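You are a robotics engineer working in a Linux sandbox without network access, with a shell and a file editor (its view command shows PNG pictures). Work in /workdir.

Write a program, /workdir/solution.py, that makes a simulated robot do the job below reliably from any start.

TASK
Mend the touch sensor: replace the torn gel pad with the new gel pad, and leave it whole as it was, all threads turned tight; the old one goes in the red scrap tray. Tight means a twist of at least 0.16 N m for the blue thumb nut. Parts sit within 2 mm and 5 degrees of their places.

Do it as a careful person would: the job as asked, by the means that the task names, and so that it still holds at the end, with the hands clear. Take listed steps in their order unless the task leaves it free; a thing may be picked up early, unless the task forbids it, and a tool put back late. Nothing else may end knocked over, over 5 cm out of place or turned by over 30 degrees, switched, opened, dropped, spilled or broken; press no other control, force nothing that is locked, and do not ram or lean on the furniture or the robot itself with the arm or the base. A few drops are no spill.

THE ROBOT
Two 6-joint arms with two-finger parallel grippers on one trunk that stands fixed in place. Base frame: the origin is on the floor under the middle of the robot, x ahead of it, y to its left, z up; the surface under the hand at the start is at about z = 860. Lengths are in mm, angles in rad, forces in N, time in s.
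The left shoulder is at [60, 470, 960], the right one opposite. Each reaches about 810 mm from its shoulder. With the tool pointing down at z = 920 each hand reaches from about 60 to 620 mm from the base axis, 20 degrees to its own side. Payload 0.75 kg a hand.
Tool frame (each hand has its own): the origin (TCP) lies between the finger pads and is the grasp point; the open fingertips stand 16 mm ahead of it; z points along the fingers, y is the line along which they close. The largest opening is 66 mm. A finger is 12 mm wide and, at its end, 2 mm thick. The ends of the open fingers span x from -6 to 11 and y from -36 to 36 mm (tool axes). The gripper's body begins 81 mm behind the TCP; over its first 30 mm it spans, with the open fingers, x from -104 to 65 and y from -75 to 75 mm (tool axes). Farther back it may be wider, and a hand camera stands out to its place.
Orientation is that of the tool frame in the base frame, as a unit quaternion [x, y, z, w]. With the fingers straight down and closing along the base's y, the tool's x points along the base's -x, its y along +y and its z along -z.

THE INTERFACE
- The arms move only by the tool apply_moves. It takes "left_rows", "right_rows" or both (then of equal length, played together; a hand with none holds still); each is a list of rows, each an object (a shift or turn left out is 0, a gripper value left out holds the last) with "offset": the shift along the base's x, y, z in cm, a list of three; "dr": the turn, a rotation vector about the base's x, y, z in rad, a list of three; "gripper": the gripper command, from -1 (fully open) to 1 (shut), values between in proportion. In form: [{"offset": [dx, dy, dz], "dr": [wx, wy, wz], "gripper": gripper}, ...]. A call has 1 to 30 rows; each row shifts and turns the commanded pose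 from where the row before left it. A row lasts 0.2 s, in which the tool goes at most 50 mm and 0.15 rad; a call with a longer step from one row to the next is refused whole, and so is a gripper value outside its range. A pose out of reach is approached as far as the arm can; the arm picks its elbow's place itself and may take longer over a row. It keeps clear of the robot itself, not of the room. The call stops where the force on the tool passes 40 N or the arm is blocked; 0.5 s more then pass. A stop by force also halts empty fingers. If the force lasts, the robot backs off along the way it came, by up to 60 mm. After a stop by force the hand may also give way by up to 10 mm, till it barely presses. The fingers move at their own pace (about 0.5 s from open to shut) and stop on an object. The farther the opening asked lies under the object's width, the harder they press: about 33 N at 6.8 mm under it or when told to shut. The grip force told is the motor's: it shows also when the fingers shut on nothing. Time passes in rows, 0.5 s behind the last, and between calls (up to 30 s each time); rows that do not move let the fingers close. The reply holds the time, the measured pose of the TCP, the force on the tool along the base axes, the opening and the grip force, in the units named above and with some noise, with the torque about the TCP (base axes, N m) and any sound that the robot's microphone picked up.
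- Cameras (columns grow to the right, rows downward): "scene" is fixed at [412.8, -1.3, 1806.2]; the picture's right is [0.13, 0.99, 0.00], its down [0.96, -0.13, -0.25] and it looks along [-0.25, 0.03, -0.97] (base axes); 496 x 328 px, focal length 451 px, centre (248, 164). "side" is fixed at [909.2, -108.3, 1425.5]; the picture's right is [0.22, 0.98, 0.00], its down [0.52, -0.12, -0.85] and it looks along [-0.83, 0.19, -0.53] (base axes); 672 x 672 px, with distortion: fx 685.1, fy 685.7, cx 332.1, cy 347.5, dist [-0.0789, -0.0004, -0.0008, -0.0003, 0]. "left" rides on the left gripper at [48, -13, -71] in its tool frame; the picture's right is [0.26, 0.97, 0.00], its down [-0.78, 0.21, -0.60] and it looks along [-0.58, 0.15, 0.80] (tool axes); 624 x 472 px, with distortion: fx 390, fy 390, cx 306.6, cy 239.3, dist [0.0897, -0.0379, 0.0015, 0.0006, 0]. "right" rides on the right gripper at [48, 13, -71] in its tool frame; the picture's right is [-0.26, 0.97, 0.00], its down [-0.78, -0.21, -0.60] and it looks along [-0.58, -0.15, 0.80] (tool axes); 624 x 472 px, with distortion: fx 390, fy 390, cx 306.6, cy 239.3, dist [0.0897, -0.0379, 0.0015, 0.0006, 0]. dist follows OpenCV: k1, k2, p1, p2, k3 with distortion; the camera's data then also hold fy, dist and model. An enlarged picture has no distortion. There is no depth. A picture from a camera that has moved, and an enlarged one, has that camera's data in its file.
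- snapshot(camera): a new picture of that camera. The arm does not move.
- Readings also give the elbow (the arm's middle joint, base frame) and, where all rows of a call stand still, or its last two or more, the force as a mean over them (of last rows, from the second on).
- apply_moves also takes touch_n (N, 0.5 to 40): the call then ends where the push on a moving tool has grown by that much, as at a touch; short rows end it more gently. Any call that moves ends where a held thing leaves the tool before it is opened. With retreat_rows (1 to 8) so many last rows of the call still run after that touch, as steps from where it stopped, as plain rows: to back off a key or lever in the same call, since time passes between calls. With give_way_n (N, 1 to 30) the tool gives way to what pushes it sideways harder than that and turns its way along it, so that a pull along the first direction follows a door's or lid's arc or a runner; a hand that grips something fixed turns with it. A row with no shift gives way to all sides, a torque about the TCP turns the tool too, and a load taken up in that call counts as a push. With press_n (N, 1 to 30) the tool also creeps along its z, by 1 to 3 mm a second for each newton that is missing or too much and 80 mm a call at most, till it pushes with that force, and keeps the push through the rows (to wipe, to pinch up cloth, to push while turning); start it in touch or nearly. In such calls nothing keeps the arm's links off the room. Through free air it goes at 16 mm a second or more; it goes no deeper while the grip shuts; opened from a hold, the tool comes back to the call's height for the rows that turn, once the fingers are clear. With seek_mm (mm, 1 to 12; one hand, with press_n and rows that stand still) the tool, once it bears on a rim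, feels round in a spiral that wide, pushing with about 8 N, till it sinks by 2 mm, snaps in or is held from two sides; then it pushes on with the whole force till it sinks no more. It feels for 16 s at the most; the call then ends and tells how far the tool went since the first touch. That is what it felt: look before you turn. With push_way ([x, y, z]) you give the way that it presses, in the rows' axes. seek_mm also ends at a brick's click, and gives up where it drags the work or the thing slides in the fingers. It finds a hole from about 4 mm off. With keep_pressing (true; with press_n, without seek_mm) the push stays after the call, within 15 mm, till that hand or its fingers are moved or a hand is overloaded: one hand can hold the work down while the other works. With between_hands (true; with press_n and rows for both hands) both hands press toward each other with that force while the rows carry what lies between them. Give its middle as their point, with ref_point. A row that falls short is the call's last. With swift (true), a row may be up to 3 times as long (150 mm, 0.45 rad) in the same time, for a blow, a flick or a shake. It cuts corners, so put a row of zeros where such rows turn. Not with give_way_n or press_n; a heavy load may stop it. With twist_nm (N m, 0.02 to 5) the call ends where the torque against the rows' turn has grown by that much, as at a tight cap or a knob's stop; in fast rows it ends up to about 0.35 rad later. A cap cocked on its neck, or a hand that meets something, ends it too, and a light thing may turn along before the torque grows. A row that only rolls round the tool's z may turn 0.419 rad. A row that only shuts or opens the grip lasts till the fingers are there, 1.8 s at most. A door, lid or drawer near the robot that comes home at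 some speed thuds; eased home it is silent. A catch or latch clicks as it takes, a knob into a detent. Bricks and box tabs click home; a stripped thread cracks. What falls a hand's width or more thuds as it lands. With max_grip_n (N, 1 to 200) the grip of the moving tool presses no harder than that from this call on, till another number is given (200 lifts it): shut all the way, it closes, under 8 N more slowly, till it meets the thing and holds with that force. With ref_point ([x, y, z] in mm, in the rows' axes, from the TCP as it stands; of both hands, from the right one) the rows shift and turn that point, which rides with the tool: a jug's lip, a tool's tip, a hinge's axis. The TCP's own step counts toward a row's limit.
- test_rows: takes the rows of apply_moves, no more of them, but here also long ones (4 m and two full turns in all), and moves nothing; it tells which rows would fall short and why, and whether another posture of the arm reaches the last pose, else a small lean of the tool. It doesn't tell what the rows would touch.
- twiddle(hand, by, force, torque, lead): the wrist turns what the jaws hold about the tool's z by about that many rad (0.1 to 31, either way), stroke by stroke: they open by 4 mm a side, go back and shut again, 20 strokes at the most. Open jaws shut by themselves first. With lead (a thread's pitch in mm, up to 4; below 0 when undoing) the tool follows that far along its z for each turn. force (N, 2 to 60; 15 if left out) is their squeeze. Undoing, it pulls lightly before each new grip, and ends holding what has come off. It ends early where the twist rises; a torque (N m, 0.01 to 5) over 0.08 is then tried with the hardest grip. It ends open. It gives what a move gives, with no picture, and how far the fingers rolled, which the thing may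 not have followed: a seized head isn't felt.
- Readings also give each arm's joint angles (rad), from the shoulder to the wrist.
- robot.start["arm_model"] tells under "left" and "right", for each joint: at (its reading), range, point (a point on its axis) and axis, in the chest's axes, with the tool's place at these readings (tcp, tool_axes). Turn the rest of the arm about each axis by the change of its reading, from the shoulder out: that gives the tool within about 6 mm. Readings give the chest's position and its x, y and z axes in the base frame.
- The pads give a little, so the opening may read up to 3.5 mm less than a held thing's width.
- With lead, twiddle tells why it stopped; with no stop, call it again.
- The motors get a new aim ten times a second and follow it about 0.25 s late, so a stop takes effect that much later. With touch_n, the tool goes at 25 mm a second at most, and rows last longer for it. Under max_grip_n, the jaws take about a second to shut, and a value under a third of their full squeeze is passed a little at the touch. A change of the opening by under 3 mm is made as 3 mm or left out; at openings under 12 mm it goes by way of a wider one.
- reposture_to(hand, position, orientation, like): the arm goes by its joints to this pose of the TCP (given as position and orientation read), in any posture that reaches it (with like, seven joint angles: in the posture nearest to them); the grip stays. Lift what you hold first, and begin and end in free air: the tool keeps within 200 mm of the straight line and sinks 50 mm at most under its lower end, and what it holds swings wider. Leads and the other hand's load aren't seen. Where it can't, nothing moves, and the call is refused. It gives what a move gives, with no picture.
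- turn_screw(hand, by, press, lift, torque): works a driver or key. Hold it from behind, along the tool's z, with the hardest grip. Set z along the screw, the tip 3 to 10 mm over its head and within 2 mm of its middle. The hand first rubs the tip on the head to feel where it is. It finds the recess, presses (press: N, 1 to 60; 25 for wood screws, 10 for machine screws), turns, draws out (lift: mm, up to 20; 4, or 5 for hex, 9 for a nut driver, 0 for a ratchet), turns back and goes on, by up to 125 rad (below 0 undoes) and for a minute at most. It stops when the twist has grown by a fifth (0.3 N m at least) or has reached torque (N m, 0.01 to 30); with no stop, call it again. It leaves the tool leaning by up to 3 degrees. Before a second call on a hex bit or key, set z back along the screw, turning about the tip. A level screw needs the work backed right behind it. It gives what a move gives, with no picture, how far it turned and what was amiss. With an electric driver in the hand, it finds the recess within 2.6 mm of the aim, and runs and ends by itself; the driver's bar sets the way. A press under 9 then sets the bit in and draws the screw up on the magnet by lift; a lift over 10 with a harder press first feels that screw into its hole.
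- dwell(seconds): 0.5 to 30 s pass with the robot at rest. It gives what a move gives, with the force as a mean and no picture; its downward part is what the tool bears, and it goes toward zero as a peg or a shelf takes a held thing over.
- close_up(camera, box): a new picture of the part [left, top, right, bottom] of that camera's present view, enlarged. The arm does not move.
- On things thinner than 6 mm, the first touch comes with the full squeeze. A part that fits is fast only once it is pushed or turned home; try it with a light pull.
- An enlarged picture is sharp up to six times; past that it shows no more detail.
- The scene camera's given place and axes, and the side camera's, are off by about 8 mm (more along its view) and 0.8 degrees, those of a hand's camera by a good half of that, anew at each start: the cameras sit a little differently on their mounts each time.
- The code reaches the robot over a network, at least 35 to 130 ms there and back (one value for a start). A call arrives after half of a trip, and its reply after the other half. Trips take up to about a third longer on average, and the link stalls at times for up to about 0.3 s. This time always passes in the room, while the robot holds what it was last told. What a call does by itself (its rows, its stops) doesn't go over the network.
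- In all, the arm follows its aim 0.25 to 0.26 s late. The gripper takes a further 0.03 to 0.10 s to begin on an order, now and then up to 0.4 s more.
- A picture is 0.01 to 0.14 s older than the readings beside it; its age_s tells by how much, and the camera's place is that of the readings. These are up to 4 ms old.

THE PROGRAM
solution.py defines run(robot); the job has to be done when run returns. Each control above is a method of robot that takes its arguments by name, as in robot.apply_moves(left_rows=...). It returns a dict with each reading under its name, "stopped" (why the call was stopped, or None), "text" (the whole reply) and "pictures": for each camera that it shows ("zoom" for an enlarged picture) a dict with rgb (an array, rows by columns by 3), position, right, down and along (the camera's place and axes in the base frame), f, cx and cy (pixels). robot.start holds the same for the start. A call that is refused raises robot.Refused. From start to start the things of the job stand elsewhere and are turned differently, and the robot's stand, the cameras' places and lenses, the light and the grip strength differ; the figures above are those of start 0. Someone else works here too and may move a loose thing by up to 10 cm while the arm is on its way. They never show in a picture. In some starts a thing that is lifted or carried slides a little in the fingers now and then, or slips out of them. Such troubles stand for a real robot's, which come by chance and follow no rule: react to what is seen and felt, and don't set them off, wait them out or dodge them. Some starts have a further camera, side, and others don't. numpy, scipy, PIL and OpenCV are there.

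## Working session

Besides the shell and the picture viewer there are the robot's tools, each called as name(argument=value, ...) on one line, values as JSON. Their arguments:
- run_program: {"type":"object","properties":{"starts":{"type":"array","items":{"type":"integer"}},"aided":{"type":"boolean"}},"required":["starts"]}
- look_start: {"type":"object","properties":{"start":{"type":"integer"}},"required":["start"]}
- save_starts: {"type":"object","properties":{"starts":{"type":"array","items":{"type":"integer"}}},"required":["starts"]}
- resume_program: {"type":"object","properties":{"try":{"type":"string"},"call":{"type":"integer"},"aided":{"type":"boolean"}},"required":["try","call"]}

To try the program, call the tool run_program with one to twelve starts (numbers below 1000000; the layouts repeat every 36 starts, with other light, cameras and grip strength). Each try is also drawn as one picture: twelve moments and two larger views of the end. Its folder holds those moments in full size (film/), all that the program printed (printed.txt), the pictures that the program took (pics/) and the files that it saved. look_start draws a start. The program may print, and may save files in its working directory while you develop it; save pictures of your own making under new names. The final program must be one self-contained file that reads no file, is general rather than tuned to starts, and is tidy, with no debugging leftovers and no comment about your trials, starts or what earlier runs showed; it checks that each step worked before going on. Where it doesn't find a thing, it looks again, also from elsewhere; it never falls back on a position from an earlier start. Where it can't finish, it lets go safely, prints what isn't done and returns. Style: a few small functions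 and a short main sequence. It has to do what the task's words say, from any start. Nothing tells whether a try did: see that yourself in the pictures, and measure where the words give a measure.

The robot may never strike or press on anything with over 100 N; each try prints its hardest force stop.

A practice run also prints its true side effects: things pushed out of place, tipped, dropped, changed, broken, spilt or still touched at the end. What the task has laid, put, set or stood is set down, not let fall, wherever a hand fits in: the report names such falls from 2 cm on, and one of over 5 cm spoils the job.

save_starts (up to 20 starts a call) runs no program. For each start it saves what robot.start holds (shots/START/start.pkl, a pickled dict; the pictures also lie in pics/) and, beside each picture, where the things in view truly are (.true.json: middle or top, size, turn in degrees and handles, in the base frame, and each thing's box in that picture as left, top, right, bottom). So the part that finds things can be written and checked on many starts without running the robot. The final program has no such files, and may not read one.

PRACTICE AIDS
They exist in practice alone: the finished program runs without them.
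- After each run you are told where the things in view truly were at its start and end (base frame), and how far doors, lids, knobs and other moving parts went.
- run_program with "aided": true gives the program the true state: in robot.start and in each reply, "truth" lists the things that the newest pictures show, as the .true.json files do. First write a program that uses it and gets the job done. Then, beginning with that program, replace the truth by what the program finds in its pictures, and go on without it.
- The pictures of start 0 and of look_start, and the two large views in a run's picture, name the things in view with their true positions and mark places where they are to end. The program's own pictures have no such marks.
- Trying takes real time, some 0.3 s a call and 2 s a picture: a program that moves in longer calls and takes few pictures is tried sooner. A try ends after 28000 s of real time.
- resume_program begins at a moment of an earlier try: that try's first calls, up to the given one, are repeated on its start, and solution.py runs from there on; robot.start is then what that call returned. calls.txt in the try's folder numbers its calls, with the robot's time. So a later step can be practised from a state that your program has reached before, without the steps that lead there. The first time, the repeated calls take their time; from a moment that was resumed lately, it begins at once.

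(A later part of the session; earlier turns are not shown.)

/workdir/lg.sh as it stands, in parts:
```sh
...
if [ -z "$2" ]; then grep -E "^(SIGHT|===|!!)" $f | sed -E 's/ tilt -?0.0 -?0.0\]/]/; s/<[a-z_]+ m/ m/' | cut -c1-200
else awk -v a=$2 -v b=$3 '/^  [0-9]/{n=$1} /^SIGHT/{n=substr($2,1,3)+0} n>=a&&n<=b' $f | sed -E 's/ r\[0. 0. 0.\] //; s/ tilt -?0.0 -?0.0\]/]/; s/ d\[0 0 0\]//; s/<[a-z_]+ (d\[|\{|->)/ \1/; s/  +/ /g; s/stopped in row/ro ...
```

View /workdir/t.png

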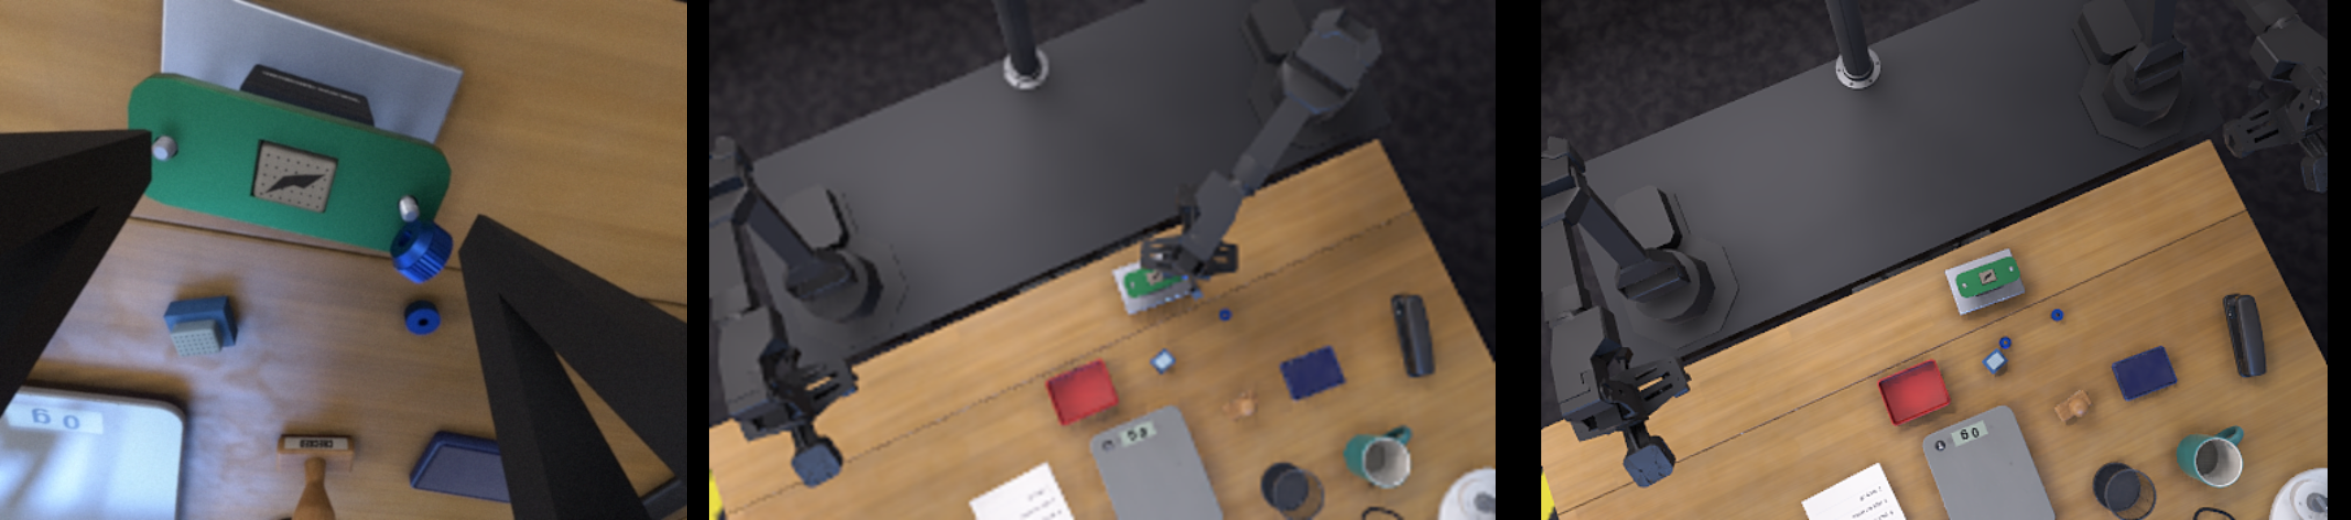

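```bash
cd /workdir && for s in 74 77 84 86 91 100; do echo "-- $s"; grep -E "stroke<(tighten|run_down)|probe" runs/026_start$s/log.txt | grep -v -E "grip_nut|open_up" | grep -E "tighten|twist.*asked|probe" | sed -E 's/^ +([0-9]+) t[0-9]+ . roll<(stroke<)?([a-z_]+).* p\[ *([0-9]+)\.[0-9] +(-?[0-9]+)\.[0-9] .*q(\S+) f\[.*\] tz(\S+) w(\S+) g[0-9.]+ ?(stopped in row [0-9]+)?.*/\3 \4,\5 q\6 t\7 w\8 \9;/; s/stopped in row /stop/; s/probe [0-9]+,-?[0-9]+ q\S+ /p/' | tr '\n' ' '; echo; done | cut -c1-700
```

```text
-- 74
  656 t805 l roll<stroke<tighten d[0. 0. 0.] r[   4.8    0.2 -115. ] {'twist_nm': 0.28} -> p[383.9  79.   78. ] z[1.8 2.3] q-0.97 f[ 2.7 -5.2  4.2] tz0.02 w20.4 g32.8  tighten 438,147 q0.26 t-0.14 w20.0 stop12; tighten 386,80 q0.41 t-0.26 w20.0 stop11; === STEP 10 probe (call 685)   696 t850 l roll<probe<attempt d[0. 0. 0.] r[-0.1 -0.2  4. ]  -> p[442.  146.2  77.1] z[1.6 1.8] q0.11 f[ 1.8 -1.3  8.5] tz-0.04 w20.7 g33.0  pt0.00 w20.4 ; pt-0.02 w20.0 ; pt-0.11 w19.6 ;   700 t854 l roll<probe<attempt d[0. 0. 0.] r[-0.1 -0.2  4.8]  -> p[442.  146.6  76.9] z[1.7 1.9] q0.39 f[ 1.  -0.7  4.3] tz-0.23 w19.6 g32.6    701 t855 l roll<probe<attempt d[0. 0. 0.] r[-0.1 -0.2  4.8]  -> p[442.  146.7  76.9
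-- 77
tighten 373,183 q-0.97 t0.10 w19.7 ;   702 t901 l roll<stroke<tighten d[0. 0. 0.] r[  -4.2   -1.6 -113.4] {'twist_nm': 0.28} -> p[452.1 219.   77.7] z[-2.4  0.9] q-0.97 f[0.4 0.6 7.7] tz0.08 w20.1 g32.5    716 t921 l roll<stroke<tighten d[0. 0. 0.] r[  -4.5   -1.3 -112.9] {'twist_nm': 0.28} -> p[372.9 184.   78.1] z[-3.3  1.2] q0.02 f[-0.2  0.6  1.7] tz-0.10 w19.7 g32.9 stop15 (left hand): the torque grew by the amount asked; the commanded pose is now the measured one   727 t939 l roll<stroke<tighten d[0. 0. 0.] r[  -4.4   -0.7 -114.8] {'twist_nm': 0.28} -> p[452.3 217.   79.2] z[-2.5 -0.9] q-0.98 f[ 1.2 -0.5  3.5] tz0.24 w19.7 g32.9  tighten 374,183 q0.81 t-0.10 w20.1 stop5;   751 t966 l ro
-- 84
tighten 426,116 q-0.28 t-0.08 w19.8 stop19; tighten 444,202 q0.43 t-0.12 w19.8 stop9; === STEP 10 probe (call 797)   808 t987 l roll<probe<attempt d[0. 0. 0.] r[-0.2  0.1  4. ]  -> p[445.  202.8  81.3] z[ 2.4 -2. ] q0.05 f[ 3.3 -1.6  8.8] tz-0.26 w21.2 g33.2  pt-0.18 w21.2 ; pt-0.09 w21.1 ; pt-0.09 w20.7 ; pt0.08 w20.0 ; pt0.00 w20.0 ; pt-0.20 w19.6 ; 
-- 86
tighten 362,-166 q0.85 t-0.02 w19.8 stop27; tighten 383,-83 q0.98 t0.22 w19.8 ; tighten 361,-166 q-0.72 t-0.12 w19.8 stop6; tighten 383,-83 q0.10 t-0.19 w19.8 stop17; === STEP 10 probe (call 793) pt-0.19 w20.1 ; pt-0.13 w20.1 ; pt-0.15 w20.1 ; pt-0.12 w20.1 ; pt-0.14 w20.1 ;   809 t1018 r roll<probe<attempt d[0. 0. 0.] r[0.1 0.  4.1]  -> p[384.  -82.3  77.8] z[-1.1  1.5] q-0.44 f[-1.4 -1.8  6. ] tz-0.16 w20.1 g32.4  pt-0.12 w20.1 ; 
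-- 91
tighten 416,139 q-0.48 t-0.13 w19.8 stop21; tighten 469,205 q-0.73 t-0.23 w19.8 stop25; === STEP 10 probe (call 720) pt-0.17 w21.1 ; pt-0.10 w20.7 ; pt0.06 w20.1 ;   734 t951 l roll<probe<attempt d[0. 0. 0.] r[0.1 0.  3.2]  -> p[417.  138.4  77.5] z[-1.6  1.2] q0.30 f[-2.5  3.3  1. ] tz-0.05 w19.9 g33.1  pt-0.16 w19.8 ; pt-0.36 w19.9 ; pt-0.37 w19.9 ; 
-- 100
tighten 298,-78 q0.34 t-0.07 w19.8 stop20;   708 t914 r roll<stroke<tighten d[0. 0. 0.] r[  -4.4   -2.6 -116.4] {'twist_nm': 0.28} -> p[273.    4.   80.4] z[-2.5 -1.5] q0.34 f[2.  2.7 2.7] tz-0.11 w19.7 g32.4 stop20 (right hand): the torque grew by the amount asked; the commanded pose is now the measured one === STEP 10 probe (call 713) pt-0.24 w21.4 ; pt-0.10 w21.2 ; pt-0.08 w21.1 ; pt-0.07 w20.8 ; pt0.10 w20.2 ; pt-0.04 w20.0 ; pt-0.17 w19.9 ; 
```

```bash
cd /workdir && for s in 74 77 84 86 91 100; do echo -n "$s: "; grep -E "stroke<(run_down|tighten)" runs/026_start$s/log.txt | sed -E 's/.* tz(\S+) w(\S+) g[0-9.]+ ?(stopped)?.*/\1\3/; s/stopped/*/' | tr '\n' ' '; echo -n " undo: "; grep -E "stroke<undo" runs/026_start$s/log.txt | sed -E 's/.* tz(\S+) w.*/\1/' | sed -n '1,3p;9,10p' | tr '\n' ' '; echo; done; grep "=== STEP" runs/026_start86/log.txt | tail -3;  grep -E "stroke<(run_down|tighten)" runs/026_start86/log.txt | awk '{print $1}' | tr '\n' ' '
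```

```text
74: -0.01 0.00 0.04 0.04 0.01 0.04 0.05 0.03 0.02 0.00 0.06 0.01 0.04 0.09 0.02 -0.14* -0.26*  undo: -0.03 -0.03 -0.03 0.00 0.02 
77: 0.00 0.01 0.01 0.01 0.00 0.03 0.04 0.05 0.01 -0.03 0.03 0.03 0.03 0.03 0.10 0.08 -0.10* 0.24 -0.10* -0.12*  undo: -0.04 -0.03 -0.04 -0.02 -0.01 
84: 0.03 0.03 0.00 0.02 0.00 0.01 0.00 0.00 0.02 0.01 0.04 0.03 0.03 0.09 -0.08* -0.12*  undo: -0.01 -0.03 -0.02 -0.03 -0.03 
86: 0.03 0.03 0.03 -0.01 0.02 0.04 0.04 0.07 0.07 0.06 0.02 0.02 0.02 0.03 -0.02* 0.22 -0.12* -0.19*  undo: -0.05 -0.02 -0.03 -0.05 -0.03 
91: 0.00 0.00 0.00 0.02 0.04 0.02 0.02 0.01 0.02 0.02 0.01 0.03 0.00 0.06 -0.13* -0.23*  undo: 0.00 -0.01 -0.03 0.02 -0.02 
100: 0.02 0.02 0.00 0.00 0.01 0.03 0.05 0.02 0.02 0.00 0.03 0.00 0.06 0.10 -0.07* -0.11*  undo: -0.03 -0.01 -0.04 -0.04 -0.02 
=== STEP 9 screw the nuts down tight (call 563)
=== STEP 10 probe (call 793)
=== STEP 11 put the sensor back (call 813)
577 589 602 615 627 639 652 664 676 688 701 713 725 737 751 763 775 786 
```

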